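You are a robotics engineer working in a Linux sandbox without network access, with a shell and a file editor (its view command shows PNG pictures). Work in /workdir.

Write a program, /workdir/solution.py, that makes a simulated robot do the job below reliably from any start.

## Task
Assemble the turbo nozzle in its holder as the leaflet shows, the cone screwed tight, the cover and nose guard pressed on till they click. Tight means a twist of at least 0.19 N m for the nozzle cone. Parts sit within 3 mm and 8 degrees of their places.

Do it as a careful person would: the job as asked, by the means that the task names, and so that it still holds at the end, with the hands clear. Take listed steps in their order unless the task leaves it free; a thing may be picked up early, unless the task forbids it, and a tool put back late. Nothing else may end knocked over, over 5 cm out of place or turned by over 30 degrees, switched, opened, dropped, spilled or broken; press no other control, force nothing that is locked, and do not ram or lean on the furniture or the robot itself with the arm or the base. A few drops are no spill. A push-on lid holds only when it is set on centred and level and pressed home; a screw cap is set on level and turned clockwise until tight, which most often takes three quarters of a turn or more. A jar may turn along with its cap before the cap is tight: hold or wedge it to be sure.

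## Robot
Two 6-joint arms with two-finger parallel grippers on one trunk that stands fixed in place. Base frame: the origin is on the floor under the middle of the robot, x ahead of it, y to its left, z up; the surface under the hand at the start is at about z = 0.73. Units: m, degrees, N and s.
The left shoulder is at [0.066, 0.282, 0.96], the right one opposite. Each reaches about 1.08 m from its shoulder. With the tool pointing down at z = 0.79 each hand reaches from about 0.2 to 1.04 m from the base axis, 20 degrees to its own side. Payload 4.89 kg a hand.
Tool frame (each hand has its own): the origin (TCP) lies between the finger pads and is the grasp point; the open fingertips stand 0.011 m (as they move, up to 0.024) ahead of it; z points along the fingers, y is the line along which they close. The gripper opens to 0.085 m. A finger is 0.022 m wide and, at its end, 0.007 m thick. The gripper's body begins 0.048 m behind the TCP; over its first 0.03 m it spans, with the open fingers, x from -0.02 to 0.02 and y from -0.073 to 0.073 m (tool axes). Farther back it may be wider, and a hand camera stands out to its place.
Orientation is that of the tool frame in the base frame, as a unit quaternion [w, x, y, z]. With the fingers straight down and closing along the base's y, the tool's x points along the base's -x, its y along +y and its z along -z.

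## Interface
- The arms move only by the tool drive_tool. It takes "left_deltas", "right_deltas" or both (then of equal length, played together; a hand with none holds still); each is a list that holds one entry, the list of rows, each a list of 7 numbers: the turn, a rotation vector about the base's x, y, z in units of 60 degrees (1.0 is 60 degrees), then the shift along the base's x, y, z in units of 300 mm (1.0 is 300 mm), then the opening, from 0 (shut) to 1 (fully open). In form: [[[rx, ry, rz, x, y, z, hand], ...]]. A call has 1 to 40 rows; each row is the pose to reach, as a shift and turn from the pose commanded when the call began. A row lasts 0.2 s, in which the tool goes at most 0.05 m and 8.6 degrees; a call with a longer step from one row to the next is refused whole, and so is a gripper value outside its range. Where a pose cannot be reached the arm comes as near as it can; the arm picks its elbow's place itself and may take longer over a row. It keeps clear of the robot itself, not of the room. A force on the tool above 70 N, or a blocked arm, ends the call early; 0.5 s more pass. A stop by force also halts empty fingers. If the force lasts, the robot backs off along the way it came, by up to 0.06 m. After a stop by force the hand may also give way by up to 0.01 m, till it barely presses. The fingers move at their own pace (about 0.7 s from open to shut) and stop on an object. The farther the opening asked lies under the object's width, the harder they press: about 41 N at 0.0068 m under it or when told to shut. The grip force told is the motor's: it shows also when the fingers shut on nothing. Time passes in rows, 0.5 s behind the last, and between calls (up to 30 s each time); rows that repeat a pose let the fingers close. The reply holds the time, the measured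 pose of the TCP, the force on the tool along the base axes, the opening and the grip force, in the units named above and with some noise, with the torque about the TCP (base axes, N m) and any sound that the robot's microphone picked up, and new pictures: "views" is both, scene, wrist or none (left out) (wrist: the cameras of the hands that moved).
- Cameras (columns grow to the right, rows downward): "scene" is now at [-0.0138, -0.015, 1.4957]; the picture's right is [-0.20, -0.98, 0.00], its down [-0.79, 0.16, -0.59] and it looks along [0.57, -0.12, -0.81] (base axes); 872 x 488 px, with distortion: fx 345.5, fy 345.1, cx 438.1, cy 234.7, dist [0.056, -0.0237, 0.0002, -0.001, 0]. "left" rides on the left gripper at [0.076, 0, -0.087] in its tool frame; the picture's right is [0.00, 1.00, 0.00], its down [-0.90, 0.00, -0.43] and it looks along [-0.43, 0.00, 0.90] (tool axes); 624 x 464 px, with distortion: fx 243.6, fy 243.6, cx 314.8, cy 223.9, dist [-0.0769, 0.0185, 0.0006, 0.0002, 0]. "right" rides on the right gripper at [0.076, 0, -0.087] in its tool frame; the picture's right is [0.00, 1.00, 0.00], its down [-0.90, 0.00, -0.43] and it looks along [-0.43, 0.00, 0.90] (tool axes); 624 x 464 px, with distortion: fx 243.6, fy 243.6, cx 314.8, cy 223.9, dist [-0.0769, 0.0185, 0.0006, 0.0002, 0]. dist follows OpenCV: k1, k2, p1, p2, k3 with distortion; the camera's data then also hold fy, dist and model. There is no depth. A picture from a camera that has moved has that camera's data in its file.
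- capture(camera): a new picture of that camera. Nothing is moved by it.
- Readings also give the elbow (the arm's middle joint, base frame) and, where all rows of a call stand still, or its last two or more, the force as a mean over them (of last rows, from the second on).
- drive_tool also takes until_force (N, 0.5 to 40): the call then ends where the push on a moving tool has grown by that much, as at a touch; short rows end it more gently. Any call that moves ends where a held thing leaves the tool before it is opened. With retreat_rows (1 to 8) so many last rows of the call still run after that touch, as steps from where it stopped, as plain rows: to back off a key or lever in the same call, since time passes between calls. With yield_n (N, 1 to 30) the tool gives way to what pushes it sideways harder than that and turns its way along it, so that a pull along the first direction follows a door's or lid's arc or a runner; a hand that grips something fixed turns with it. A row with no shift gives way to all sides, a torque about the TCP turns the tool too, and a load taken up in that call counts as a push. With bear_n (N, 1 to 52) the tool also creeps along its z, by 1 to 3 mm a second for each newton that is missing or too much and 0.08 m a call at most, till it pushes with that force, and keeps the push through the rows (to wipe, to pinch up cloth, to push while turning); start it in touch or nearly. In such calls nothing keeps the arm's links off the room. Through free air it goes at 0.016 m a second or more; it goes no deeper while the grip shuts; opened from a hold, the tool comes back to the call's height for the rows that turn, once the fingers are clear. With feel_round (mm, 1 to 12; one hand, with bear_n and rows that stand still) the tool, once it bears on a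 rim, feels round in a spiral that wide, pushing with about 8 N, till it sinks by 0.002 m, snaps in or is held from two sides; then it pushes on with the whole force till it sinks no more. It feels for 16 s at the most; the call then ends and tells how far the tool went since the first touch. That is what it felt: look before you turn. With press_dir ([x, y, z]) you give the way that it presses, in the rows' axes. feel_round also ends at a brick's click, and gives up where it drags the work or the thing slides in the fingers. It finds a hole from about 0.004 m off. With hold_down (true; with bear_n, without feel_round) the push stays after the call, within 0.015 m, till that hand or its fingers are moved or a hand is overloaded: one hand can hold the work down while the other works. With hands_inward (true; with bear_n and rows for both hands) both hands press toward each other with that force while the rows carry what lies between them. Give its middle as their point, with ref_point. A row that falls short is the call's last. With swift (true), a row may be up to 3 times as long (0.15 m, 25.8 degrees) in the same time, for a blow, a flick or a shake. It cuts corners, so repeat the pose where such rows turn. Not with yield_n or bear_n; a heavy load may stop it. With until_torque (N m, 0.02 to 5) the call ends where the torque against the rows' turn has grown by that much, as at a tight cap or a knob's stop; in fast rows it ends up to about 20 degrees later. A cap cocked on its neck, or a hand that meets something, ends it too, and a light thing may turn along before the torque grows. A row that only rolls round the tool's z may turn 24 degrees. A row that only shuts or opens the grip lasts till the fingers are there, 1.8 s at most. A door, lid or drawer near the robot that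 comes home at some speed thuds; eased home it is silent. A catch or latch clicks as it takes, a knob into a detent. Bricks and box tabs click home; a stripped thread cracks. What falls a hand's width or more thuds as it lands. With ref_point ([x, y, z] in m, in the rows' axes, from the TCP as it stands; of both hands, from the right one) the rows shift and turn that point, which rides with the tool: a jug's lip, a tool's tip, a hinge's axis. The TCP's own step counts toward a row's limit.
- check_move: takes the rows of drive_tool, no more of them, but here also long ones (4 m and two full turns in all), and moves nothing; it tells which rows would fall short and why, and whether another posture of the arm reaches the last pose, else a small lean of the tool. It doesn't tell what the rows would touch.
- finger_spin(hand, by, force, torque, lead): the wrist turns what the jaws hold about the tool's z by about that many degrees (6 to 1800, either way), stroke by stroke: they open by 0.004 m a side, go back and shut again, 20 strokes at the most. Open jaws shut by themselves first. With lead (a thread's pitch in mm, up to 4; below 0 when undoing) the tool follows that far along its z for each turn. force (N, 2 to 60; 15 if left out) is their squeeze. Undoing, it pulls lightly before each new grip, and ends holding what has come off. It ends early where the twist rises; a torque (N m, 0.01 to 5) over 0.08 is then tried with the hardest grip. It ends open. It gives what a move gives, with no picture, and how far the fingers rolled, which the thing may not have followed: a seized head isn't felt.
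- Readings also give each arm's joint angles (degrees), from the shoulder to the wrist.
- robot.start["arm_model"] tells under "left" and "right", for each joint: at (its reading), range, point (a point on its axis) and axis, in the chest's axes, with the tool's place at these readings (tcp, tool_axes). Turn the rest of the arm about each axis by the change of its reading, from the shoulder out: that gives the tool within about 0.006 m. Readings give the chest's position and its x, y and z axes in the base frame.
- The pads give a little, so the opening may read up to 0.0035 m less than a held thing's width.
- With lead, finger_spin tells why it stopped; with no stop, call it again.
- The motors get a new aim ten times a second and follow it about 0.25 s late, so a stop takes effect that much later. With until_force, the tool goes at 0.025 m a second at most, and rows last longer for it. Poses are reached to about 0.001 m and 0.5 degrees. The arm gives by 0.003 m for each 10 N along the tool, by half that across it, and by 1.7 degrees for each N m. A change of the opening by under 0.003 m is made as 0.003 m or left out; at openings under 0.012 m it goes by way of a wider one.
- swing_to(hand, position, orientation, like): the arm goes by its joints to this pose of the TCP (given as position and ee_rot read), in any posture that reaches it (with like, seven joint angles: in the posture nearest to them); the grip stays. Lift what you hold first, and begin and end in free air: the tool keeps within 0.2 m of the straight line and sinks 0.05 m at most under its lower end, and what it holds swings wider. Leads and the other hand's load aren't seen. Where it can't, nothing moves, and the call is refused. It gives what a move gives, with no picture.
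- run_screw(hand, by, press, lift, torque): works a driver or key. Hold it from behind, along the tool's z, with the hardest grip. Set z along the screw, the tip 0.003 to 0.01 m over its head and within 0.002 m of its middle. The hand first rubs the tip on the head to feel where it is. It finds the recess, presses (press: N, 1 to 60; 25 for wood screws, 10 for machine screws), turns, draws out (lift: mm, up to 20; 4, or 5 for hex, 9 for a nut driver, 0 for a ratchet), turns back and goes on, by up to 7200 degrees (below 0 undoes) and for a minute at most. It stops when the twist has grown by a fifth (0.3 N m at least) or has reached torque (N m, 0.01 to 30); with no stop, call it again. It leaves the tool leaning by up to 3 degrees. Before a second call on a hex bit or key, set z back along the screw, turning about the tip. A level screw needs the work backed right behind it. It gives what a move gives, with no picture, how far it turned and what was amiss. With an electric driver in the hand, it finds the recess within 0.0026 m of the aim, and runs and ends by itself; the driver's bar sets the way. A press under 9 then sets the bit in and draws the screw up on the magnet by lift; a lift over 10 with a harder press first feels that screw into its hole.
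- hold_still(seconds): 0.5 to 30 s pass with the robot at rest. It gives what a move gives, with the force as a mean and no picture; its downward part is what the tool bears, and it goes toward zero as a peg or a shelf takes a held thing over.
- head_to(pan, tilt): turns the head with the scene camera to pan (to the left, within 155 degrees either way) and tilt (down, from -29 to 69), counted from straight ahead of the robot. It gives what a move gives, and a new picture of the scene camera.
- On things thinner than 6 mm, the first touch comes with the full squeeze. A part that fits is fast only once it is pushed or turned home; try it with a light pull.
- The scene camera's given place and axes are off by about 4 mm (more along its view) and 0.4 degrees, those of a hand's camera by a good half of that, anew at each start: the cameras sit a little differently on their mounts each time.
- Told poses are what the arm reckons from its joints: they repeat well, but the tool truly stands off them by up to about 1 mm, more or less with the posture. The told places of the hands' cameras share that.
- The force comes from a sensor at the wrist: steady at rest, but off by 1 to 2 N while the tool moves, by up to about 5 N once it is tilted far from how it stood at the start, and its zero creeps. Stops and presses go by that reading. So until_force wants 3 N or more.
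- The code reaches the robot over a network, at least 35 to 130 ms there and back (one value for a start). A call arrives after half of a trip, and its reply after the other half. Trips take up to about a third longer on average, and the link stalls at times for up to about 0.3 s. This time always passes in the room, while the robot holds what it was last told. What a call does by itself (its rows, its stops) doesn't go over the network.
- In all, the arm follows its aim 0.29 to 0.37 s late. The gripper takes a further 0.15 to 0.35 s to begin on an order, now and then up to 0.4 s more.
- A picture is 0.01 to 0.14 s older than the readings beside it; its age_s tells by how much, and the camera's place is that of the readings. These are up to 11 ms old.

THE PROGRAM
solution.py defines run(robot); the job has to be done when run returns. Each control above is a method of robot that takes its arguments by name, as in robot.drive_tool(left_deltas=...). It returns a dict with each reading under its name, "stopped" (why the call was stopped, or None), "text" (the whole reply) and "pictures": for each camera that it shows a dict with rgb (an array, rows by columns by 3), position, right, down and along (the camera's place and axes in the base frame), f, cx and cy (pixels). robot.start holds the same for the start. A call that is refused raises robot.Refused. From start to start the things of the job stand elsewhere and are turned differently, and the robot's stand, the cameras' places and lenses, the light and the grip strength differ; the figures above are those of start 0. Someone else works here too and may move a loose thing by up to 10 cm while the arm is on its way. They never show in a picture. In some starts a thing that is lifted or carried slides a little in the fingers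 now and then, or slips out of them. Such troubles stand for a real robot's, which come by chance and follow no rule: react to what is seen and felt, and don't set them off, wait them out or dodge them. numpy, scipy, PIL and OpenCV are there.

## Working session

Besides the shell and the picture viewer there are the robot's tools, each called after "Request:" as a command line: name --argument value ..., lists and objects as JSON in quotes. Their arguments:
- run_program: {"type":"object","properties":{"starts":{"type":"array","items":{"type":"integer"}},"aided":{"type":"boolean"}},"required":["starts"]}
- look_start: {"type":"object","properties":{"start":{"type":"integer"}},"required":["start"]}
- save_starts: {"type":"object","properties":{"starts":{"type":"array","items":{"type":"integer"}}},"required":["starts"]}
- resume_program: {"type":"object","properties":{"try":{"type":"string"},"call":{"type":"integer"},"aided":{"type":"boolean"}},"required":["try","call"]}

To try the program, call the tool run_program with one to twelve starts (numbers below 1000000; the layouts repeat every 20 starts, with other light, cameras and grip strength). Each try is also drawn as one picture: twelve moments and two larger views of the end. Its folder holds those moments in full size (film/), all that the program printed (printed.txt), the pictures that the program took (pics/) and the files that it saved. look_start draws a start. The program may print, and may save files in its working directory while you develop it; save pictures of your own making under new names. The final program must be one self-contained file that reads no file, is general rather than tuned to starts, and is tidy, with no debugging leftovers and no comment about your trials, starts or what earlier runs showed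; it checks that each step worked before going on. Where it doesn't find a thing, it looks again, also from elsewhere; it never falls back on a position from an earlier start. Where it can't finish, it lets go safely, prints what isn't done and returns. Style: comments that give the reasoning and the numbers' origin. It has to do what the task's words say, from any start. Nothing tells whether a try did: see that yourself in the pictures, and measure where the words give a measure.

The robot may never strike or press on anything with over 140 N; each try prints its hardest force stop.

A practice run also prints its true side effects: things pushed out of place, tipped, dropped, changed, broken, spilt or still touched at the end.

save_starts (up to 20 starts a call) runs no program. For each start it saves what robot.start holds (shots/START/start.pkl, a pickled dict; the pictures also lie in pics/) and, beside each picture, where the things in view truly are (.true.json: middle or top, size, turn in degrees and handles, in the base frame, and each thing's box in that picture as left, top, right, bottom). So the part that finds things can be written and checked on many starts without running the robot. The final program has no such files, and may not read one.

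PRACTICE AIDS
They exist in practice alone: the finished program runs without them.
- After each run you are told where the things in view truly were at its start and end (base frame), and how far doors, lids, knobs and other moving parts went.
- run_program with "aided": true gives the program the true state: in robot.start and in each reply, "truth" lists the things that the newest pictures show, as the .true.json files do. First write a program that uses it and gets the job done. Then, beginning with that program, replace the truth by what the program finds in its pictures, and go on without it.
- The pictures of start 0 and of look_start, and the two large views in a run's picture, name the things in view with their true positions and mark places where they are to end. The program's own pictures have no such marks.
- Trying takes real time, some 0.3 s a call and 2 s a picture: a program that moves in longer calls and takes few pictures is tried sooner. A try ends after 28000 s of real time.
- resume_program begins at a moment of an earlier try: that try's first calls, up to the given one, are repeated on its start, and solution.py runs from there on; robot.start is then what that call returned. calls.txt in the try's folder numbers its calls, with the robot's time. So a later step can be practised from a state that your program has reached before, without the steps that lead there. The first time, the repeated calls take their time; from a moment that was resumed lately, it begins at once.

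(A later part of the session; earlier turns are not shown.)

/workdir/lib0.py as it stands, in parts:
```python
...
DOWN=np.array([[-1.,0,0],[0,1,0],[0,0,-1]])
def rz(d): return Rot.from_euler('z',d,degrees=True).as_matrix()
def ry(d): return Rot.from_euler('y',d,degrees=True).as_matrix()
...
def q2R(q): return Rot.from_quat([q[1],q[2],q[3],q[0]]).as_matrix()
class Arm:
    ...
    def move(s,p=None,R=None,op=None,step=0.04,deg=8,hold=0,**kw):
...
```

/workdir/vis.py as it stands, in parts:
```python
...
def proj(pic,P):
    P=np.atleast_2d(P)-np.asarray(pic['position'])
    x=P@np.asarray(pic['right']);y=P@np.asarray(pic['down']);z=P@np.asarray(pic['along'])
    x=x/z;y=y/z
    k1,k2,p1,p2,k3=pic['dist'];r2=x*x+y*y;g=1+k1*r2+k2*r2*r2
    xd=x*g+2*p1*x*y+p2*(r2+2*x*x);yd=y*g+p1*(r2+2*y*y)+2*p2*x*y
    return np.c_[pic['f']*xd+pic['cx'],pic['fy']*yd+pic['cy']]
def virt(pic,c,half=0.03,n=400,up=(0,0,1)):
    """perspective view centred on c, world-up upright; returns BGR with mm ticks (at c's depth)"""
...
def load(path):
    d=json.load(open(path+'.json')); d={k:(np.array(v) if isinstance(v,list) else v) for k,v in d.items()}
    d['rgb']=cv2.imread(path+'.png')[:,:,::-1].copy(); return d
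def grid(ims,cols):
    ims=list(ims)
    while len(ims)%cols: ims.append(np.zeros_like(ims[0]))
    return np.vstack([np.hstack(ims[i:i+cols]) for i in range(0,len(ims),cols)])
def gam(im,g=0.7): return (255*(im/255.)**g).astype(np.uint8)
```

View /workdir/v/a.png

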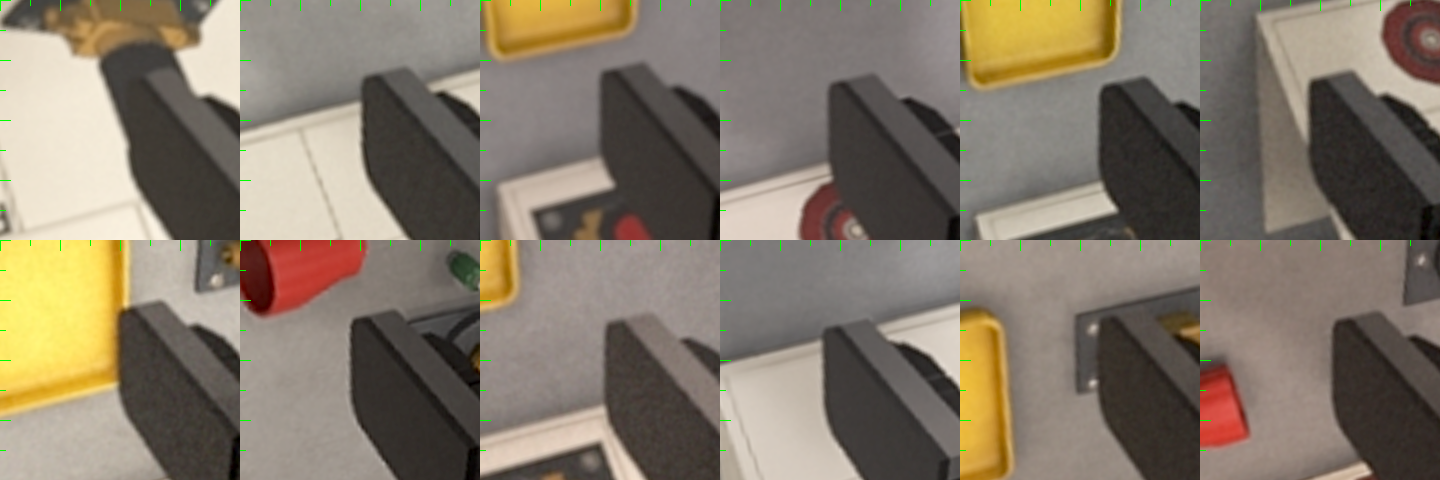

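```bash
cd /workdir && cat > devlog.py <<'EOF'
# ---- development harness: logs every call ----
import pickle as _pk, time as _time
class _Log:
    def __init__(s,r): s._r=r; s.start=r.start; s.Refused=r.Refused; s.log=[('start',{},r.start)]
    def __getattr__(s,n):
        f=getattr(s._r,n)
        def g(**k):
            try: v=f(**k)
            except s.Refused as e:
                s.log.append((n,k,{'refused':str(e)})); raise
            s.log.append((n,k,v)); return v
        return g
_run0=run
def run(robot):
    r=_Log(robot)
    try: _run0(r)
    finally:
        _pk.dump(r.log,open('log.pkl','wb'))
        if '_NOTES' in globals(): open('notes.txt','w').write('\n'.join(_NOTES))
EOF
cat lib0.py > solution.py; cat >> solution.py <<'EOF'
def run(robot):
    T={t['name']:t for t in robot.start['truth']}
    c=np.array(T['nozzle inlet body']['centre'])
    for h,sg in (('right',-1),('left',1)):
        a=Arm(robot,h)
        home=a.p
        for yaw,tilt,dx,dy,z in [(0,0,0,0,.83),(0,0,.05,0,.81),(0,0,.05,.05,.81),(0,0,.05,-.05,.81),(0,0,.05,0,.90),(60,0,0,0,.83),(100,0,0,0,.83),(-60,0,0,0,.83),(-100,0,0,0,.83),(0,-30,0,0,.82),(0,15,0,0,.83),(0,0,0,0,.83)]:
            R=rz(yaw)@ry(tilt)@DOWN
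            p=np.array([c[0],c[1],z])-R@np.array([dx,dy,0])
            r=a.move(p,R,hold=3,views='wrist')
        for op in (1,0.6,0.3,0.0):
            a.move([0.5,0.1,0.83],DOWN,op,hold=2)
            a.move([0.5,0.1,0.762],DOWN,op,hold=2)
            r=a.move([0.5,0.1,0.735],DOWN,until_force=3,step=0.002)
            print(h,op,r['stopped'],r[h+'_position'],r[h+'_force'],r[h+'_opening'])
            if op==1: print(r['text'])
            a.move([0.5,0.1,0.79],DOWN,views='wrist',hold=2)
        a.move(home,DOWN,1)
EOF
cat devlog.py >> solution.py
```

```text
(no output)
```

Request:
run_program --starts '[0]' --aided true

```text
start 0: the program ran to its end; ended at 130 s after 58 calls; force stops 0; side effects: none; picture: runs/004_start0/film.png
truly, at the start (base frame, m): gauze filter middle [0.414, -0.038, 0.742], turned -161.0 degrees; swirl insert middle [0.383, -0.12, 0.741], turned 163.0 degrees; rotor middle [0.672, 0.041, 0.748], turned -49.0 degrees; ceramic seat middle [0.731, -0.209, 0.734], turned 115.0 degrees; nozzle cone middle [0.526, -0.151, 0.749], turned -177.0 degrees; nozzle cover middle [0.634, -0.228, 0.752], turned 144.0 degrees; nose guard middle [0.403, 0.029, 0.736], turned -118.0 degrees; leaflet middle [0.879, 0.42, 0.863], turned -90.0 degrees; yellow tray middle [0.605, 0.26, 0.741], turned -90.0 degrees; nozzle inlet body middle [0.605, -0.07, 0.751], turned -90.0 degrees; light switch rocker middle [0.984, 0.2, 1.193], turned to 7.0 degrees (shut -7.0, open 7.0); new piston middle [0.545, 0.535, 0.752], turned -90.0 degrees; rusty piston middle [0.705, 0.605, 0.752], turned -90.0 degrees; leaflet middle [0.873, -0.112, 0.863], turned -89.0 degrees
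truly, at the end (base frame, m): gauze filter middle [0.414, -0.038, 0.742], turned -161.0 degrees; swirl insert middle [0.383, -0.12, 0.741], turned 163.0 degrees; rotor middle [0.672, 0.041, 0.748], turned -49.0 degrees; ceramic seat middle [0.731, -0.209, 0.734], turned 115.0 degrees; nozzle cone middle [0.526, -0.151, 0.749], turned -177.0 degrees; nozzle cover middle [0.634, -0.228, 0.752], turned 144.0 degrees; nose guard middle [0.403, 0.029, 0.736], turned -118.0 degrees; leaflet middle [0.879, 0.42, 0.863], turned -90.0 degrees; yellow tray middle [0.605, 0.26, 0.741], turned -90.0 degrees; nozzle inlet body middle [0.605, -0.07, 0.751], turned -90.0 degrees; light switch rocker middle [0.984, 0.2, 1.193], turned to 7.0 degrees (shut -7.0, open 7.0); new piston middle [0.545, 0.535, 0.752], turned -90.0 degrees; rusty piston middle [0.705, 0.605, 0.752], turned -90.0 degrees; leaflet middle [0.873, -0.112, 0.863], turned -89.0 degrees
truly, parts that move: light switch rocker turns from -7 (shut) to 7 (open) degrees: 7 at the start, 7 to 7 on the way, 7 at the end
 as far along as the tool got
right 0.6 stopped in row 9 (right hand): the force on the tool changed by as much as was asked; the commanded pose now lies on the row's line, as far along as the tool got [0.5002, 0.1002, 0.75] [0.4, 0.2, 0.6] 0.0512
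right 0.3 stopped in row 7 (right hand): the force on the tool changed by as much as was asked; the commanded pose now lies on the row's line, as far along as the tool got [0.5, 0.0999, 0.7529] [0.4, 0.1, 1.1] 0.0252
right 0.0 stopped in row 7 (right hand): the force on the tool changed by as much as was asked; the commanded pose now lies on the row's line, as far along as the tool got [0.5001, 0.1003, 0.7529] [-0.1, 0.2, 0.8] 0.0
left 1 stopped in row 14 (left hand): the force on the tool changed by as much as was asked; the commanded pose now lies on the row's line, as far along as the tool got [0.4998, 0.0998, 0.7408] [0.3, 0.2, 0.9] 0.0851
time_s: 105.2
left_position: [0.4998, 0.0998, 0.7408]
left_ee_rot: [0.001, -0.001, 1.0, 0.0]
left_force: [0.3, 0.2, 0.9]
left_torque: [-0.01, 0.04, -0.01]
left_opening: 0.0851
left_grasp_force: 0.2
left_joint angles: [21.8, 32.2, 0.0, 117.0, 149.3, 90.1, 21.9]
left_elbow: [0.2681, 0.3289, 1.3201]
right_position: [0.5632, -0.242, 1.0423]
right_ee_rot: [0.001, -0.001, 1.0, -0.001]
right_force: [-0.2, 0.7, 0.0]
right_torque: [-0.1, -0.05, 0.01]
right_opening: 0.0851
right_grasp_force: 0.1
right_joint angles: [5.0, 5.0, 0.0, 99.6, 104.8, 90.1, 4.9]
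right_elbow: [0.097, -0.4098, 1.3831]
left joints allow a turn about the tool's z of: [190.0, -150.0]
chest position: [-0.0, -0.0001, 0.9599]
chest axes: [[1.0, 0.0, 0.0], [0.0, 1.0, 0.0], [0.0, 0.0, 1.0]]
head pan, tilt: [-11.7, 54.1]
stopped in row 14 (left hand): the force on the tool changed by as much as was asked; the commanded pose now lies on the row's line, as far along as the tool got
left 0.6 stopped in row 9 (left hand): the force on the tool changed by as much as was asked; the commanded pose now lies on the row's line, as far along as the tool got [0.5001, 0.1001, 0.7509] [0.8, 0.4, 1.3] 0.0512
left 0.3 stopped in row 7 (left hand): the force on the tool changed by as much as was asked; the commanded pose now lies on the row's line, as far along as the tool got [0.5005, 0.1001, 0.7538] [0.5, 0.0, 0.8] 0.0252
left 0.0 stopped in row 7 (left hand): the force on the tool changed by as much as was asked; the commanded pose now lies on the row's line, as far along as the tool got [0.4996, 0.1001, 0.754] [0.2, -0.1, 1.1] 0.0
```

```bash
cd /workdir && python3 -c "
from vis import *
from lib0 import *
np.set_printoptions(precision=2,suppress=True,linewidth=200)
L=pickle.load(open('runs/004_start0/log.pkl','rb'))
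for n,k,d in L:
    for h,p in d.get('pictures',{}).items():
        if h=='scene': continue
        R=q2R(d[h+'_ee_rot']); t=np.array(d[h+'_position'])
        C=np.c_[p['right'],p['down'],p['along']]
        print(h,t*1000,R.T@(p['position']-t)*1000,Rot.from_matrix(R.T@C).as_euler('xyz',degrees=True),p['age_s'],d[h+'_force'],d[h+'_torque'])
"
```

```text
right [ 563.7 -242.3 1042.2] [ 74.87  -0.28 -86.65] [-25.48  -0.01  89.98] 0.121 [0.0, 0.0, 0.0] [0.0, 0.0, 0.0]
left [ 703.8  315.5 1001.4] [ 75.5    0.92 -87.9 ] [-25.44   0.04  89.96] 0.103 [0.0, 0.0, 0.0] [0.0, 0.0, 0.0]
right [605.2 -70.  829.6] [ 74.78  -0.48 -86.95] [-25.45   0.    89.98] 0.1 [0.0, 0.1, 0.4] [-0.02, -0.01, -0.01]
right [654.7 -70.4 809.9] [ 74.68  -0.32 -87.15] [-25.37   0.03  90.  ] 0.105 [-0.3, 0.1, 0.1] [-0.02, -0.05, -0.02]
right [ 654.9 -119.5  810.7] [ 74.75  -0.45 -86.8 ] [-25.42   0.    90.04] 0.1 [0.0, 0.6, -0.2] [-0.11, 0.01, 0.0]
right [655.4 -19.9 810.1] [ 74.95  -0.55 -86.6 ] [-25.42   0.02  90.02] 0.119 [0.1, 0.2, 0.2] [-0.03, -0.01, -0.01]
right [654.8 -69.8 899.5] [ 74.88  -0.82 -86.95] [-25.33   0.04  90.03] 0.115 [-0.1, 0.5, -0.2] [-0.08, -0.02, -0.02]
right [605.  -70.6 830.2] [ 75.59  -1.17 -86.72] [-25.5    0.04  89.96] 0.115 [0.3, 0.3, 0.4] [-0.03, 0.03, -0.02]
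right [605.6 -69.7 830.2] [ 76.27  -0.62 -86.94] [-25.53  -0.04  89.98] 0.123 [0.5, 0.8, 0.3] [-0.1, 0.05, -0.01]
right [604.9 -69.7 830.2] [ 74.84   0.67 -86.77] [-25.49  -0.1   89.92] 0.124 [0.0, 0.5, 0.4] [-0.07, 0.0, 0.01]
right [604.9 -70.8 829.6] [ 75.42   0.72 -87.01] [-25.42  -0.03  90.03] 0.112 [0.1, 0.3, 0.4] [-0.04, 0.0, 0.0]
right [604.3 -69.4 820.4] [ 74.88  -0.57 -85.96] [-25.4   -0.01  89.99] 0.117 [-0.5, 1.4, 0.0] [-0.19, -0.07, -0.08]
right [605.3 -70.3 829.5] [ 74.7   -0.47 -87.08] [-25.4    0.02  89.95] 0.115 [0.2, -0.3, 0.1] [0.05, 0.01, -0.01]
right [605.4 -69.6 830.4] [ 74.95  -0.23 -86.9 ] [-25.49   0.01  90.02] 0.123 [-0.1, 0.2, 0.2] [-0.04, -0.01, -0.01]
right [499.8  99.7 790.1] [ 74.6  -0.6 -86.8] [-25.41   0.02  89.94] 0.119 [-0.1, 0.4, -0.2] [-0.05, -0.03, -0.01]
right [500.  100.3 789.8] [ 75.   -0.3 -86.9] [-25.4    0.02  89.94] 0.12 [0.0, 0.3, -0.3] [-0.05, -0.02, -0.01]
right [500.  100.1 789.9] [ 74.9  -0.5 -86.9] [-25.4    0.02  89.93] 0.119 [-0.1, 0.3, 0.0] [-0.02, -0.03, 0.0]
right [499.9  99.1 790.1] [ 74.58  -0.47 -86.95] [-25.37   0.06  89.95] 0.119 [-0.1, 0.5, -0.2] [-0.08, -0.01, -0.05]
left [604.9 -70.1 829.8] [ 75.6    1.12 -88.1 ] [-25.43   0.05  89.97] 0.104 [0.0, -0.1, 0.4] [0.01, 0.02, 0.0]
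left [654.9 -69.8 809.9] [ 75.4    1.02 -88.  ] [-25.4    0.07  89.95] 0.098 [-0.3, -0.3, 0.4] [0.03, -0.03, -0.01]
left [ 654.7 -120.   809.8] [ 75.42   1.2  -88.14] [-25.37  -0.04  89.98] 0.113 [-0.2, 0.6, 0.4] [-0.08, -0.02, -0.01]
left [655.3 -20.7 810.5] [ 75.4    1.02 -88.1 ] [-25.4    0.02  90.  ] 0.109 [-0.3, -0.5, -0.5] [0.07, -0.03, -0.01]
left [655.  -69.3 900. ] [ 75.8    1.02 -87.9 ] [-25.39   0.02  89.99] 0.101 [0.1, 0.0, -0.2] [0.01, 0.02, -0.01]
left [604.9 -70.  829.4] [ 74.69   0.59 -87.97] [-25.48   0.08  89.92] 0.115 [0.5, 0.2, 1.0] [-0.03, 0.08, 0.0]
left [604.8 -69.9 830.3] [ 74.72  -0.19 -88.02] [-25.49  -0.01  89.95] 0.102 [0.1, -0.3, -0.2] [0.04, 0.02, 0.0]
left [605.2 -70.1 830.4] [ 76.78   0.7  -87.89] [-25.5   -0.08  90.08] 0.103 [-0.4, 0.0, 0.0] [0.0, -0.04, 0.0]
left [605.4 -70.1 829.5] [ 76.48  -0.18 -88.01] [-25.45  -0.1   90.02] 0.111 [0.0, 0.0, 0.1] [-0.01, 0.0, -0.01]
left [604.5 -70.3 820.2] [ 74.95   1.37 -88.01] [-25.41  -0.05  89.93] 0.129 [-0.4, -0.1, 0.5] [-0.01, 0.03, -0.03]
left [605.3 -70.  829.7] [ 75.52   1.25 -88.21] [-25.35   0.06  89.94] 0.127 [0.4, -0.2, 0.3] [0.04, 0.04, 0.0]
left [604.6 -69.9 830.1] [ 75.6    1.03 -88.2 ] [-25.45   0.03  90.03] 0.122 [0.3, 0.2, 0.0] [-0.03, 0.05, -0.01]
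left [500.1 100.2 789.7] [ 75.15   1.1  -88.1 ] [-25.43  -0.04  89.98] 0.115 [0.3, 0.2, -0.3] [-0.03, 0.05, -0.01]
left [500.3  98.9 790.1] [ 75.5   1.2 -87.9] [-25.45  -0.07  89.98] 0.126 [-0.1, 0.2, -0.4] [-0.02, 0.0, -0.01]
left [499.5  99.5 790. ] [ 75.57   1.42 -87.96] [-25.45   0.03  89.99] 0.124 [-0.1, -0.4, -0.1] [0.06, -0.01, -0.02]
left [500.6  99.6 790.1] [ 75.67   1.3  -87.64] [-25.44  -0.01  89.97] 0.127 [0.0, -0.3, -0.4] [0.05, 0.02, -0.03]
```

```bash
cd /workdir && python3 -c "
from vis import *
L=pickle.load(open('runs/004_start0/log.pkl','rb'))
P=[d['pictures']['right'] for n,k,d in L if 'right' in d.get('pictures',{})]
c=np.array([0.605,-0.07,0.760])
ims=[gam(virt(P[i],c,0.03,600)) for i in (1,2,10)]
pics,T=pickle.load(open('runs/003_start0/close0.pkl','rb'))
ims.append(gam(virt(pics['nozzle inlet body_side'],c,0.03,600)))
ims+=[gam(virt(P[i],c,0.03,600)) for i in (7,11)]
cv2.imwrite('v/a.png',grid(ims,3))
for p in [P[1],P[2],P[10],pics['nozzle inlet body_side']]: print(p['position']-c)
"
```

```text
[-0.0744 -0.0008  0.1567]
[-0.0255 -0.0007  0.1366]
[-1.087e-01 -1.000e-04  9.690e-02]
[-0.1111 -0.0002  0.068 ]
```

View /workdir/v/a.png

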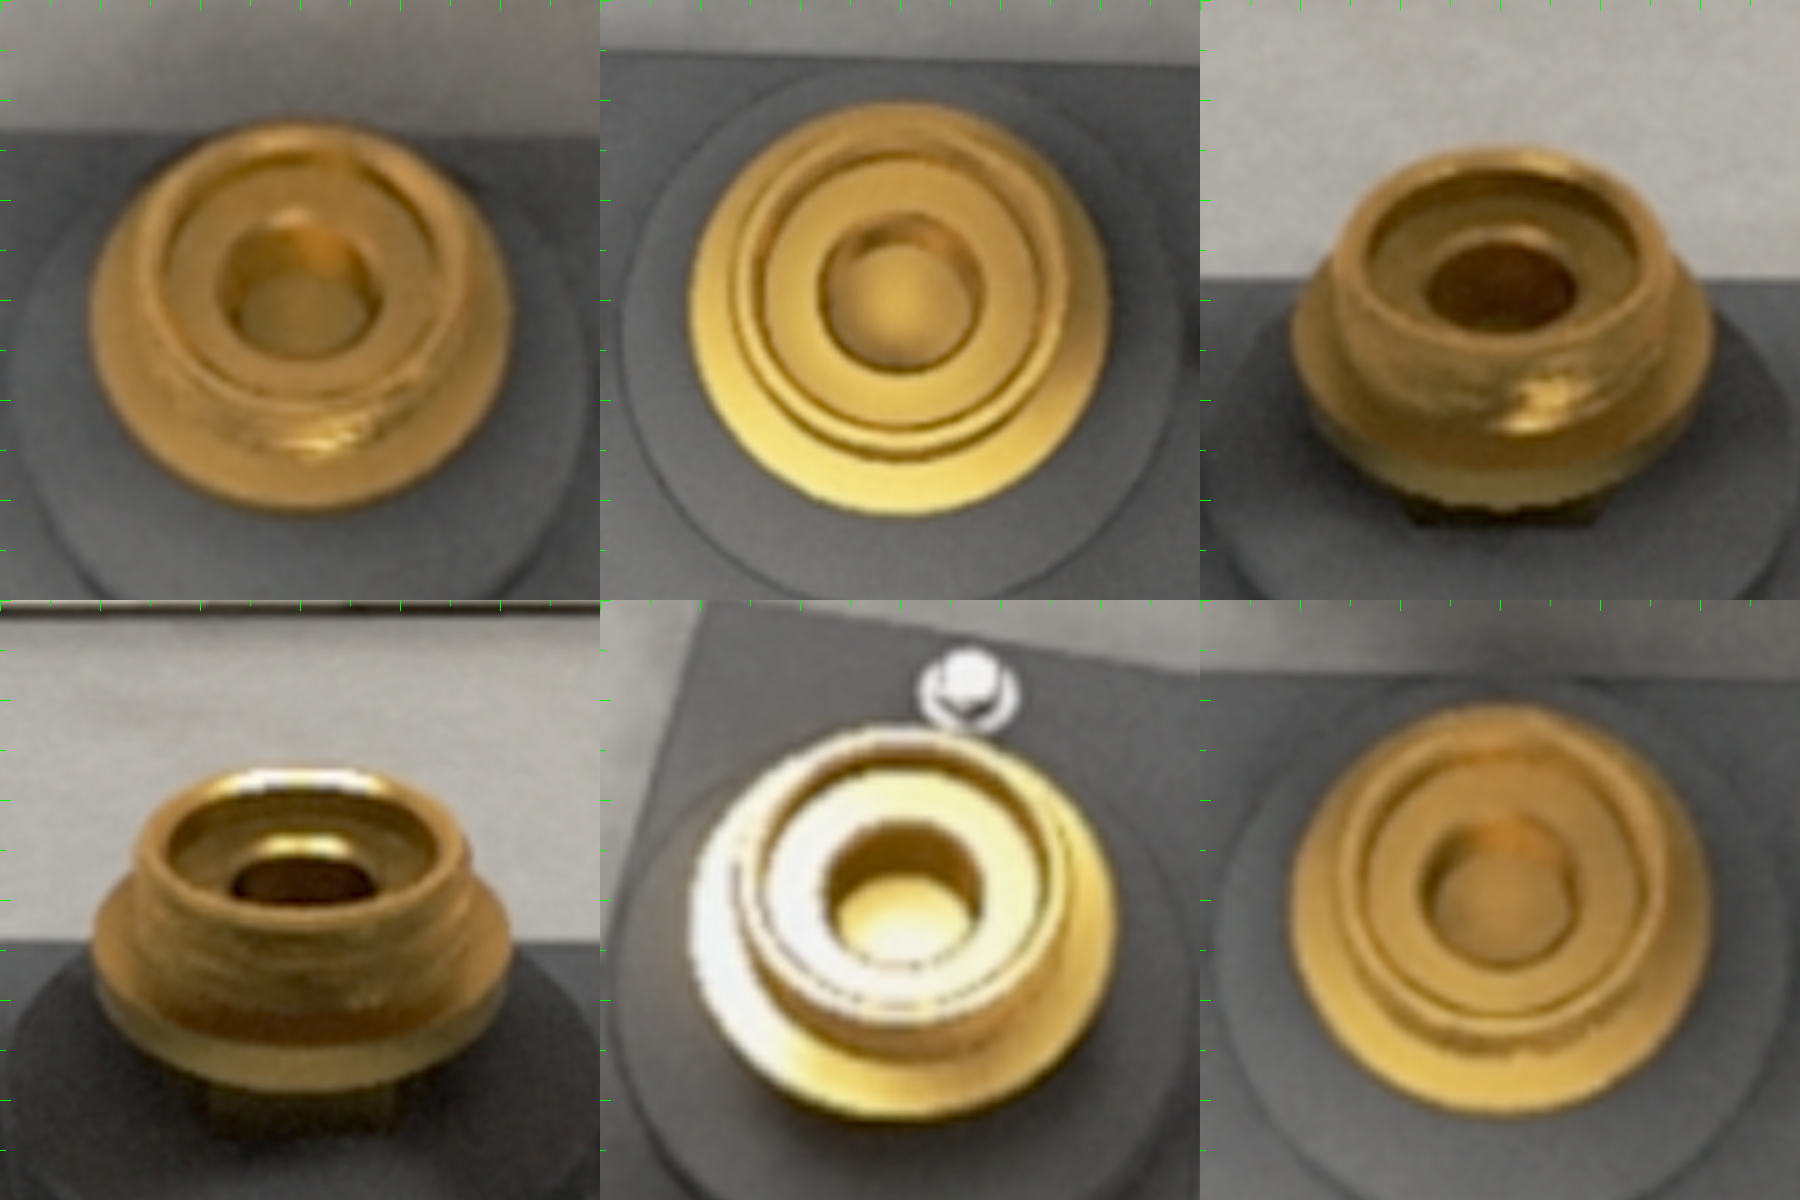

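```bash
cd /workdir && mkdir -p src && cat > src/a_geom.py <<'EOF'
import cv2
import numpy as np
from scipy.spatial.transform import Rotation

MM = 0.001
UP = np.array([0.0, 0.0, 1.0])
DOWN = np.diag([-1.0, 1.0, -1.0])  # tool axes: fingers down, camera on the robot's side


# ---------------------------------------------------------------- geometry

def turn(axis, degrees):
    return Rotation.from_rotvec(np.asarray(axis, float) * np.radians(degrees)).as_matrix()


def unit(v):
    return v / np.linalg.norm(v, axis=-1, keepdims=True)


def heading(degrees):
    return np.array([np.cos(np.radians(degrees)), np.sin(np.radians(degrees)), 0.0])


def bearing(v):
    return np.degrees(np.arctan2(v[1], v[0]))


def wrap(degrees):
    return (degrees + 180.0) % 360.0 - 180.0


def angle(a, b):
    return np.degrees(np.arccos(np.clip(unit(a) @ unit(b), -1.0, 1.0)))


def apart(a, b):
    """Distance as seen from above."""
    return float(np.hypot(a[0] - b[0], a[1] - b[1]))


def frame(axis):
    """Any right-handed axes whose z is the given one."""
    x = unit(np.cross([0.0, 1.0, 0.0] if abs(axis[1]) < 0.9 else [1.0, 0.0, 0.0], axis))
    return np.c_[x, np.cross(axis, x), axis]


class Solid:
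    """A turned part, given by its section: (radius, height) corners in mm, anticlockwise."""

    def __init__(self, section):
        self.section = np.array(section, float) * MM
        self.radius, self.height = self.section.max(0)
        step = np.roll(self.section, -1, 0) - self.section
        self.normals = unit(np.c_[step[:, 1], -step[:, 0]])
        self.cell = 0.1 * MM
        self.filled = np.zeros((int(self.height / self.cell) + 3, int(self.radius / self.cell) + 3), np.uint8)
        cv2.fillPoly(self.filled, [np.round(self.section / self.cell + [0, 1]).astype(np.int32)], 1)

    def hides(self, points, eye):
        """Which points (own axes) the solid screens from the eye."""
        reach = np.arange(0.6 * MM, np.hypot(2 * self.radius, self.height), 0.7 * MM)
        ray = points[:, None] + unit(eye - points)[:, None] * reach[:, None]
        col = np.minimum(np.hypot(ray[..., 0], ray[..., 1]) / self.cell + 0.5, self.filled.shape[1] - 1)
        row = np.clip(ray[..., 2] / self.cell + 1.5, 0, self.filled.shape[0] - 1)
        return self.filled[row.astype(int), col.astype(int)].any(1)

    def edges(self, eye, spacing):
        """Points and tangents (own axes) of the rims and flanks that show as edges from the eye."""
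        points, tangents, outward = [], [], []
        off, towards = np.hypot(eye[0], eye[1]), np.arctan2(eye[1], eye[0])
        for i, (r, z) in enumerate(self.section):
            before, after = self.normals[i - 1], self.normals[i]
            r2, z2 = self.section[(i + 1) % len(self.section)]
            if r > 0 and before[0] * after[1] - before[1] * after[0] > 0:
                a = np.linspace(0, 2 * np.pi, max(12, int(2 * np.pi * r / spacing)), endpoint=False)
                ring = np.c_[np.cos(a), np.sin(a)]
                facing = [n[0] * (ring @ eye[:2] - r) + n[1] * (eye[2] - z) > 0 for n in (before, after)]
                sharp = before @ after < 0.5  # a blunt corner shows only against what lies behind it
                ring = ring[(facing[0] | facing[1]) if sharp else (facing[0] ^ facing[1])]
                mid = unit(before + after)
                points.append(np.c_[r * ring, np.full(len(ring), z)])
                tangents.append(np.c_[-ring[:, 1], ring[:, 0], np.zeros(len(ring))])
                outward.append(np.c_[mid[0] * ring, np.full(len(ring), mid[1])])
            grazing = after[0] * r + after[1] * (z - eye[2])
            if r > 0 and after[0] > 0.1 and abs(grazing) < after[0] * off:
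                count = max(1, int(np.hypot(r2 - r, z2 - z) / spacing))
                s = (np.arange(count)[:, None] + 0.5) / count
                for a in towards + np.array([-1, 1]) * np.arccos(grazing / (after[0] * off)):
                    spoke = np.array([[np.cos(a), np.sin(a), 0.0], UP])
                    points.append(([r, z] + s * [r2 - r, z2 - z]) @ spoke)
                    tangents.append(np.tile(unit(np.array([r2 - r, z2 - z]) @ spoke), (count, 1)))
                    outward.append(np.tile(after @ spoke, (count, 1)))
        points, tangents, outward = map(np.vstack, (points, tangents, outward))
        seen = ~self.hides(points + 0.2 * MM * outward, eye)
        return points[seen], tangents[seen]
EOF
cat > t_fit.py <<'EOF'
from vis import *
import sys
exec(open('src/a_geom.py').read())
from scipy.optimize import least_squares
from lib0 import q2R
np.set_printoptions(precision=2,suppress=True,linewidth=200)
MR=Rotation.from_euler('xyz',[-25.44,0,90],degrees=True).as_matrix(); MT=np.array([.0755,0,-.0875])
def mk(d,h):
    p=dict(d['pictures'][h]); C=Rotation.from_matrix(np.c_[p['right'],p['down'],p['along']]).as_matrix()
    p['TR']=C@MR.T; p['Tt']=np.array(d[h+'_position']); p['h']=h
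    rgb=p['rgb'].astype(np.float32); 
    p['f3']=cv2.GaussianBlur(rgb@np.array([[.33,.5,.4],[.34,-.5,.4],[.33,0,-.8]],np.float32),(0,0),0.6)
    return p
def setm(p,m):
    C=p['TR']@MR@Rotation.from_rotvec(m[3:]*1e-2).as_matrix()
    p['position']=p['Tt']+p['TR']@(MT+m[:3]*1e-3); p['right'],p['down'],p['along']=C.T
def search(p,P,Tn,L):
    uv=proj(p,P); t=unit(proj(p,P+1e-4*Tn)-uv); n=np.c_[-t[:,1],t[:,0]]
    s=np.arange(-L-1,L+1.01,.25)
    q=(uv[:,None]+n[:,None]*s[:,None]).astype(np.float32)
    c=cv2.remap(p['f3'],q[...,0],q[...,1],cv2.INTER_CUBIC)
    g=np.linalg.norm(c[:,4:]-c[:,:-4],axis=2); s=s[2:-2]
    pk=(g[:,1:-1]>=g[:,:-2])&(g[:,1:-1]>g[:,2:])
    sc=np.sqrt(g[:,1:-1])*pk*np.exp(-.5*(s[1:-1]/L)**2)
    k=sc.argmax(1)+1; i=np.arange(len(k))
    a,b,c=g[i,k-1],g[i,k],g[i,k+1]
    off=s[k]+.25*np.clip(.5*(a-c)/np.minimum(a-2*b+c,-1e-6),-1,1)
    return uv+n*off[:,None],n,np.minimum(b/15,1)*(sc.max(1)>0)
def draw(p,sol,R,t,c,half,n=440):
    q=dict(p); im=cv2.resize(p['rgb'],None,fx=6,fy=6,interpolation=cv2.INTER_CUBIC); im=gam(im)
    P,Tn=sol.edges(R.T@(p['position']-t),1.2e-3)
    for u in proj(p,P@R.T+t): cv2.circle(im,tuple(np.round((u+.5)*6-.5).astype(int)),1,(255,0,255),-1)
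    q['rgb']=im; q['f']*=6;q['fy']*=6;q['cx']=(q['cx']+.5)*6-.5;q['cy']=(q['cy']+.5)*6-.5
    return virt(q,c,half,n)
EOF
cat > t_body.py <<'EOF'
exec(open('t_fit.py').read())
L=pickle.load(open('runs/004_start0/log.pkl','rb'))
def body(x):
    rf,z0,z1,rt,zt,ch,ri,zf,rb=x
    return Solid([(0,z0),(rf,z0),(rf,z1),(rt,z1),(rt,zt-1.2),(rt-ch,zt),(ri,zt),(ri,zf),(rb,zf),(rb,z0+.5),(0,z0+.5)])
x0=np.array([21,24,28,16.5,39,.8,13.5,34,7.5])
ims=[]
for h in ('right','left'):
    V=[mk(d,h) for n,k,d in L if h in d.get('pictures',{})][1:13]
    th=np.r_[np.zeros(6),605,-70,730]
    sol=body(x0)
    for Ls in (5,4,3,2,1.5,1.5):
        M=[]
        for p in V:
            setm(p,th[:6]); t=th[6:]*1e-3
            P,Tn=sol.edges(p['position']-t,1e-3)
            keep=np.hypot(P[:,0],P[:,1])>0.015
            P,Tn=P[keep],Tn[keep]
            M.append((P,*search(p,P+t,Tn,Ls)))
        def res(th):
            r=[]
            for p,(P,q,n,w) in zip(V,M):
                setm(p,th[:6]); r.append(((proj(p,P+th[6:]*1e-3)-q)*n).sum(1)*w)
            return np.concatenate(r)
        o=least_squares(res,th,loss='cauchy',f_scale=Ls/4); th=o.x
    print(h,th,np.median(abs(o.fun)))
    # per-view offsets and per-ring residuals
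    for p,(P,q,n,w) in zip(V,M):
        setm(p,th[:6])
        f=lambda d:((proj(p,P+(th[6:]+[*d,0])*1e-3)-q)*n).sum(1)*w
        print(least_squares(f,[0,0],loss='cauchy',f_scale=.4).x,end=' ')
    print()
    ims+=[draw(V[i],sol,np.eye(3),th[6:]*1e-3,th[6:]*1e-3+[0,0,.03],.027,560) for i in (0,1,9)]
cv2.imwrite('v/a.png',grid(ims,3))
EOF
python3 t_body.py
```

```text
right [ -0.4    0.21   1.42   0.05  -0.25  -0.09 604.6  -69.87 729.27] 0.2603672515166281
[-0.04 -0.  ] [ 0.06 -0.01] [-0.09  0.05] [0.02 0.1 ] [0.   0.09] [-0.11 -0.06] [ 0.16 -0.15] [-0.12 -0.03] [ 0.   -0.07] [0.05 0.04] [ 0.1  -0.02] [-0.05 -0.13] 
left [ -0.11   1.58   1.79  -0.29  -0.5    0.27 604.95 -70.18 730.66] 0.2817249979567201
[-0.02 -0.01] [-0.07 -0.01] [ 0.08 -0.03] [0.03 0.13] [ 0.05 -0.1 ] [-0.05  0.01] [-0.08  0.13] [ 0.01 -0.03] [0.07 0.26] [-0.03 -0.07] [-0.1  0. ] [-0.06 -0.01] 
```

View /workdir/v/a.png

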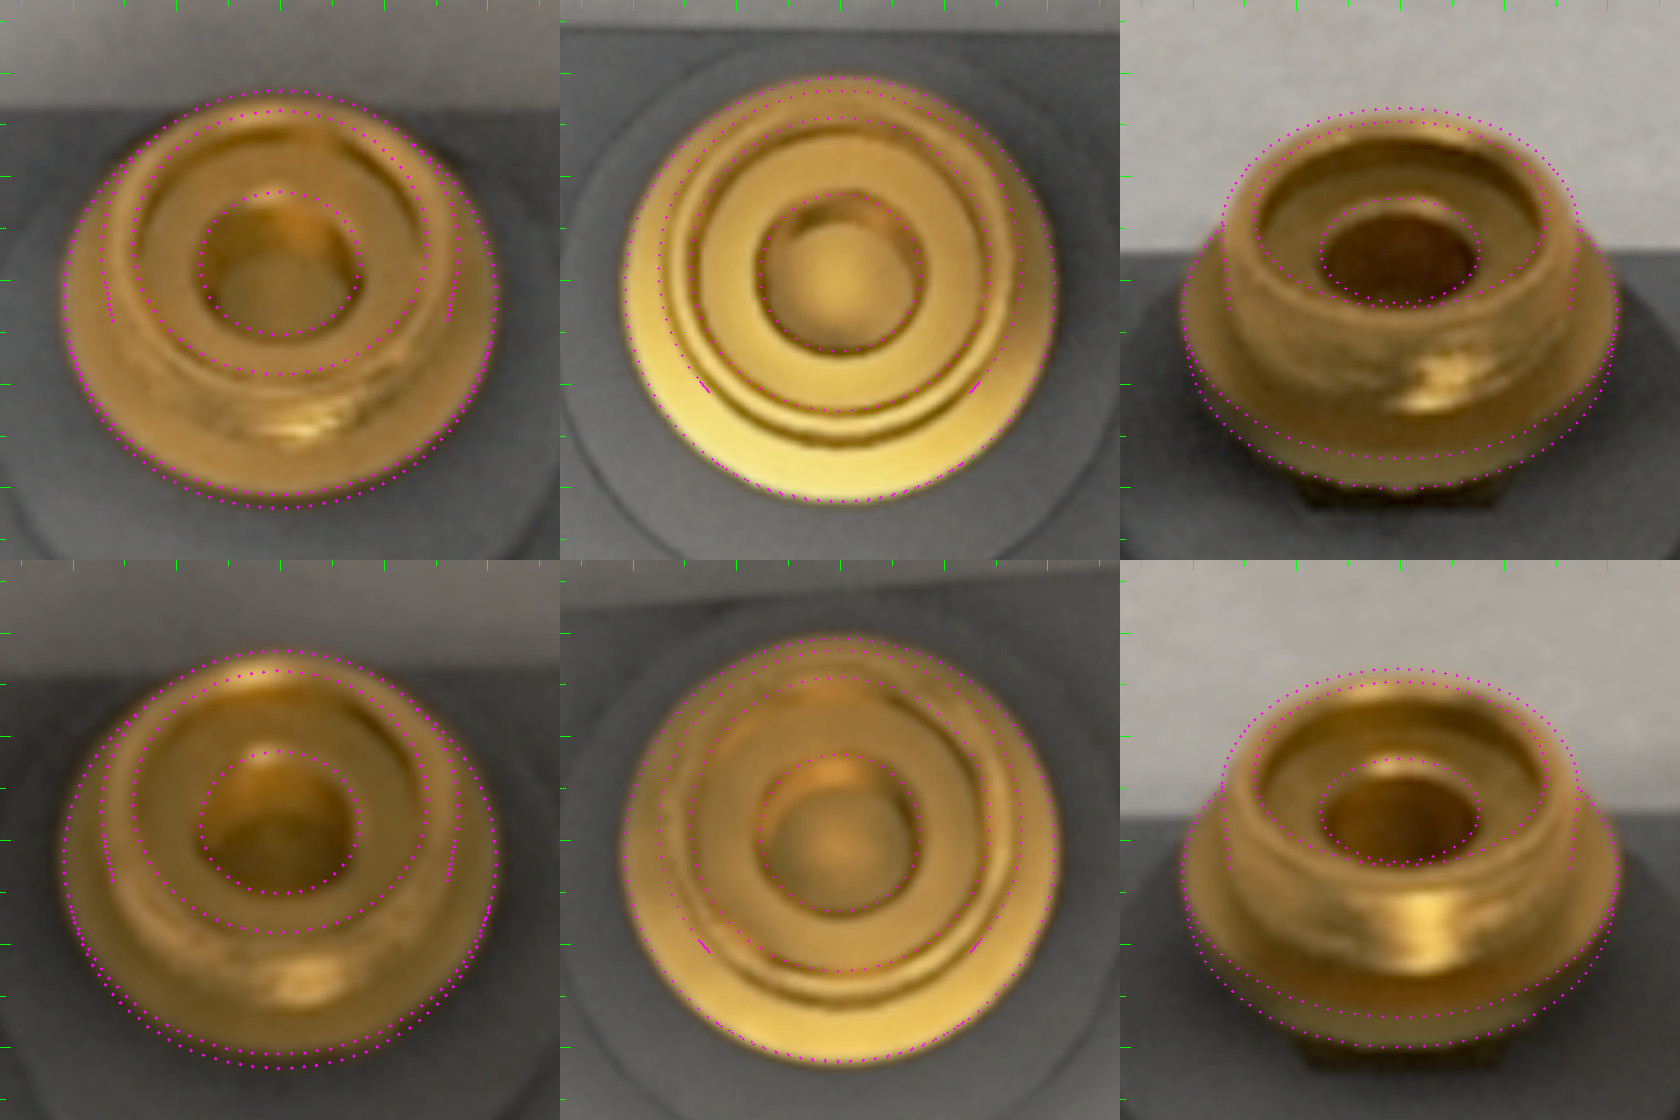

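```bash
cd /workdir && cat > t_prof.py <<'EOF'
exec(open('t_fit.py').read())
def param_of(sol,P):
    rz=np.c_[np.hypot(P[:,0],P[:,1]),P[:,2]]; A=sol.section; B=np.roll(A,-1,0)-A
    s=np.clip(((rz[:,None]-A)*B).sum(2)/(B*B).sum(1),0,1)
    d=np.linalg.norm(A+s[...,None]*B-rz[:,None],axis=2); i=d.argmin(1)
    return i,s[np.arange(len(i)),i],np.arctan2(P[:,1],P[:,0])
def pts(sec,i,s,a):
    A=np.array(sec,float)*1e-3; B=np.roll(A,-1,0)-A; rz=A[i]+s[:,None]*B[i]
    return np.c_[rz[:,0]*np.cos(a),rz[:,0]*np.sin(a),rz[:,1]]
def fitprof(V,secf,x0,posef,p0,sig=1.0,rmin=0):
    x0=np.array(x0,float); th=np.r_[x0,p0]; k=len(x0); th0=th.copy()
    for Ls in (6,5,4,3,3,2,2,1.5,1.5):
        sol=Solid(secf(th[:k])); R,t=posef(th[k:]); M=[]
        for p in V:
            P,Tn=sol.edges(R.T@(p['position']-t),.6e-3)
            kp=np.hypot(P[:,0],P[:,1])>rmin; P,Tn=P[kp],Tn[kp]
            M.append((param_of(sol,P),*search(p,P@R.T+t,Tn@R.T,Ls)))
        def res(th):
            R,t=posef(th[k:]); sec=secf(th[:k])
            return np.concatenate([((proj(p,pts(sec,*pp)@R.T+t)-q)*n).sum(1)*w for p,(pp,q,n,w) in zip(V,M)]+[(th[:k]-x0)/sig*(Ls>3.5 and 5 or .5),(th[k:]-th0[k:])*.05])
        o=least_squares(res,th,loss='soft_l1',f_scale=Ls/4); th=o.x
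    return th[:k],th[k:],np.median(abs(o.fun))
stand=lambda p:(np.eye(3),np.array([p[0],p[1],729.4])*1e-3)
def lie(p):
    a=heading(p[3])*np.sin(np.radians(p[4]))+UP*np.cos(np.radians(p[4])); return frame(a),np.array(p[:3])*1e-3-a*.033
if __name__=='__main__':
    pics,T=pickle.load(open('runs/003_start0/close0.pkl','rb'))
    m=np.array([-0.4,0.21,1.42,0.05,-0.25,-0.09])
    def mk2(p):
        C=np.c_[p['right'],p['down'],p['along']]@MR.T
        d={'pictures':{'right':p},'right_position':p['position']-C@MT-np.array([.0007,-.0005,-.0006])}
        q=mk(d,'right'); setm(q,m); return q
    S={'gauze filter':(lambda x:[(0,0),(x[0],0),(x[0],x[1]),(0,x[1])],[7,25]),
     'swirl insert':(lambda x:[(7.5,0),(x[0],0),(x[0],x[1]),(x[2],x[1]),(x[2],19),(0,19),(0,15),(7.5,15)],[13,23,6.5]),
     'nose guard':(lambda x:[(x[2],0),(x[0],0),(x[0],x[1]),(x[2],x[1])],[15,13,10]),
     'ceramic seat':(lambda x:[(x[2],0),(x[0],0),(x[0],x[1]),(x[2],x[1])],[8,9,4]),
     'rotor':(lambda x:[(0,0),(x[0],0),(x[0],x[1]),(x[2],x[1]),(x[2],x[3]),(x[4],x[3]),(x[4],x[5]),(0,x[5])],[6,6,7.7,30,3.5,37]),
     'nozzle cone':(lambda x:[(16.5,0),(x[0],0),(x[0],x[1]),(x[2],x[3]),(x[2],x[4]),(2.5,x[4]),(2.5,62),(8.5,62),(16.5,30)],[21,30,12.5,60,67]),
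     'nozzle cover':(lambda x:[(21.5,0),(x[0],0),(x[0],x[1]),(x[2],x[3]),(x[2],x[4]),(x[5],x[4]),(x[5],x[6]),(5,x[6]),(5,56),(13,56),(21.5,20)],[25,20,16,52,58,9.5,65])}
    ims=[]
    for n,(f,x0) in S.items():
        V=[mk2(pics[n+'_top']),mk2(pics[n+'_side'])]; c=np.array(T[n]['centre'])*1e3
        big=n.startswith('nozzle')
        pf,p0=(lie,[*c,T[n]['yaw'],102]) if big else (stand,c[:2])
        x,p,e=fitprof(V,f,x0,pf,p0); print(n,x,p,c,T[n]['yaw'],round(e,2))
        ims+=[draw(v,Solid(f(x)),*pf(p),c*1e-3,.045 if big else .022,420) for v in V]
    cv2.imwrite('v/a.png',grid(ims,4))
EOF
python3 t_prof.py
```

```text
gauze filter [ 6.81 24.97] [413.47 -38.32] [414. -38. 742.] -161.0 0.35
swirl insert [12.18 23.72  6.71] [ 381.61 -120.03] [ 383. -120.  741.] 163.0 0.34
nose guard [14.83 11.63 10.73] [402.32  29.24] [403.  29. 736.] -118.0 0.22
ceramic seat [7.77 7.7  3.76] [ 729.81 -208.87] [ 731. -209.  734.] 115.0 0.2
rotor [ 7.33  8.66  7.74 28.57  3.56 35.7 ] [671.5   41.37] [672.  41. 748.] -49.0 0.18
nozzle cone [20.85 27.28 13.   57.45 65.41] [ 525.02 -150.59  748.18 -176.7   101.59] [ 526. -151.  749.] -177.0 0.15
nozzle cover [24.66 17.48 16.67 48.06 56.54  9.83 63.48] [ 632.93 -226.66  750.34  144.51  101.01] [ 634. -228.  752.] 144.0 0.18
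```

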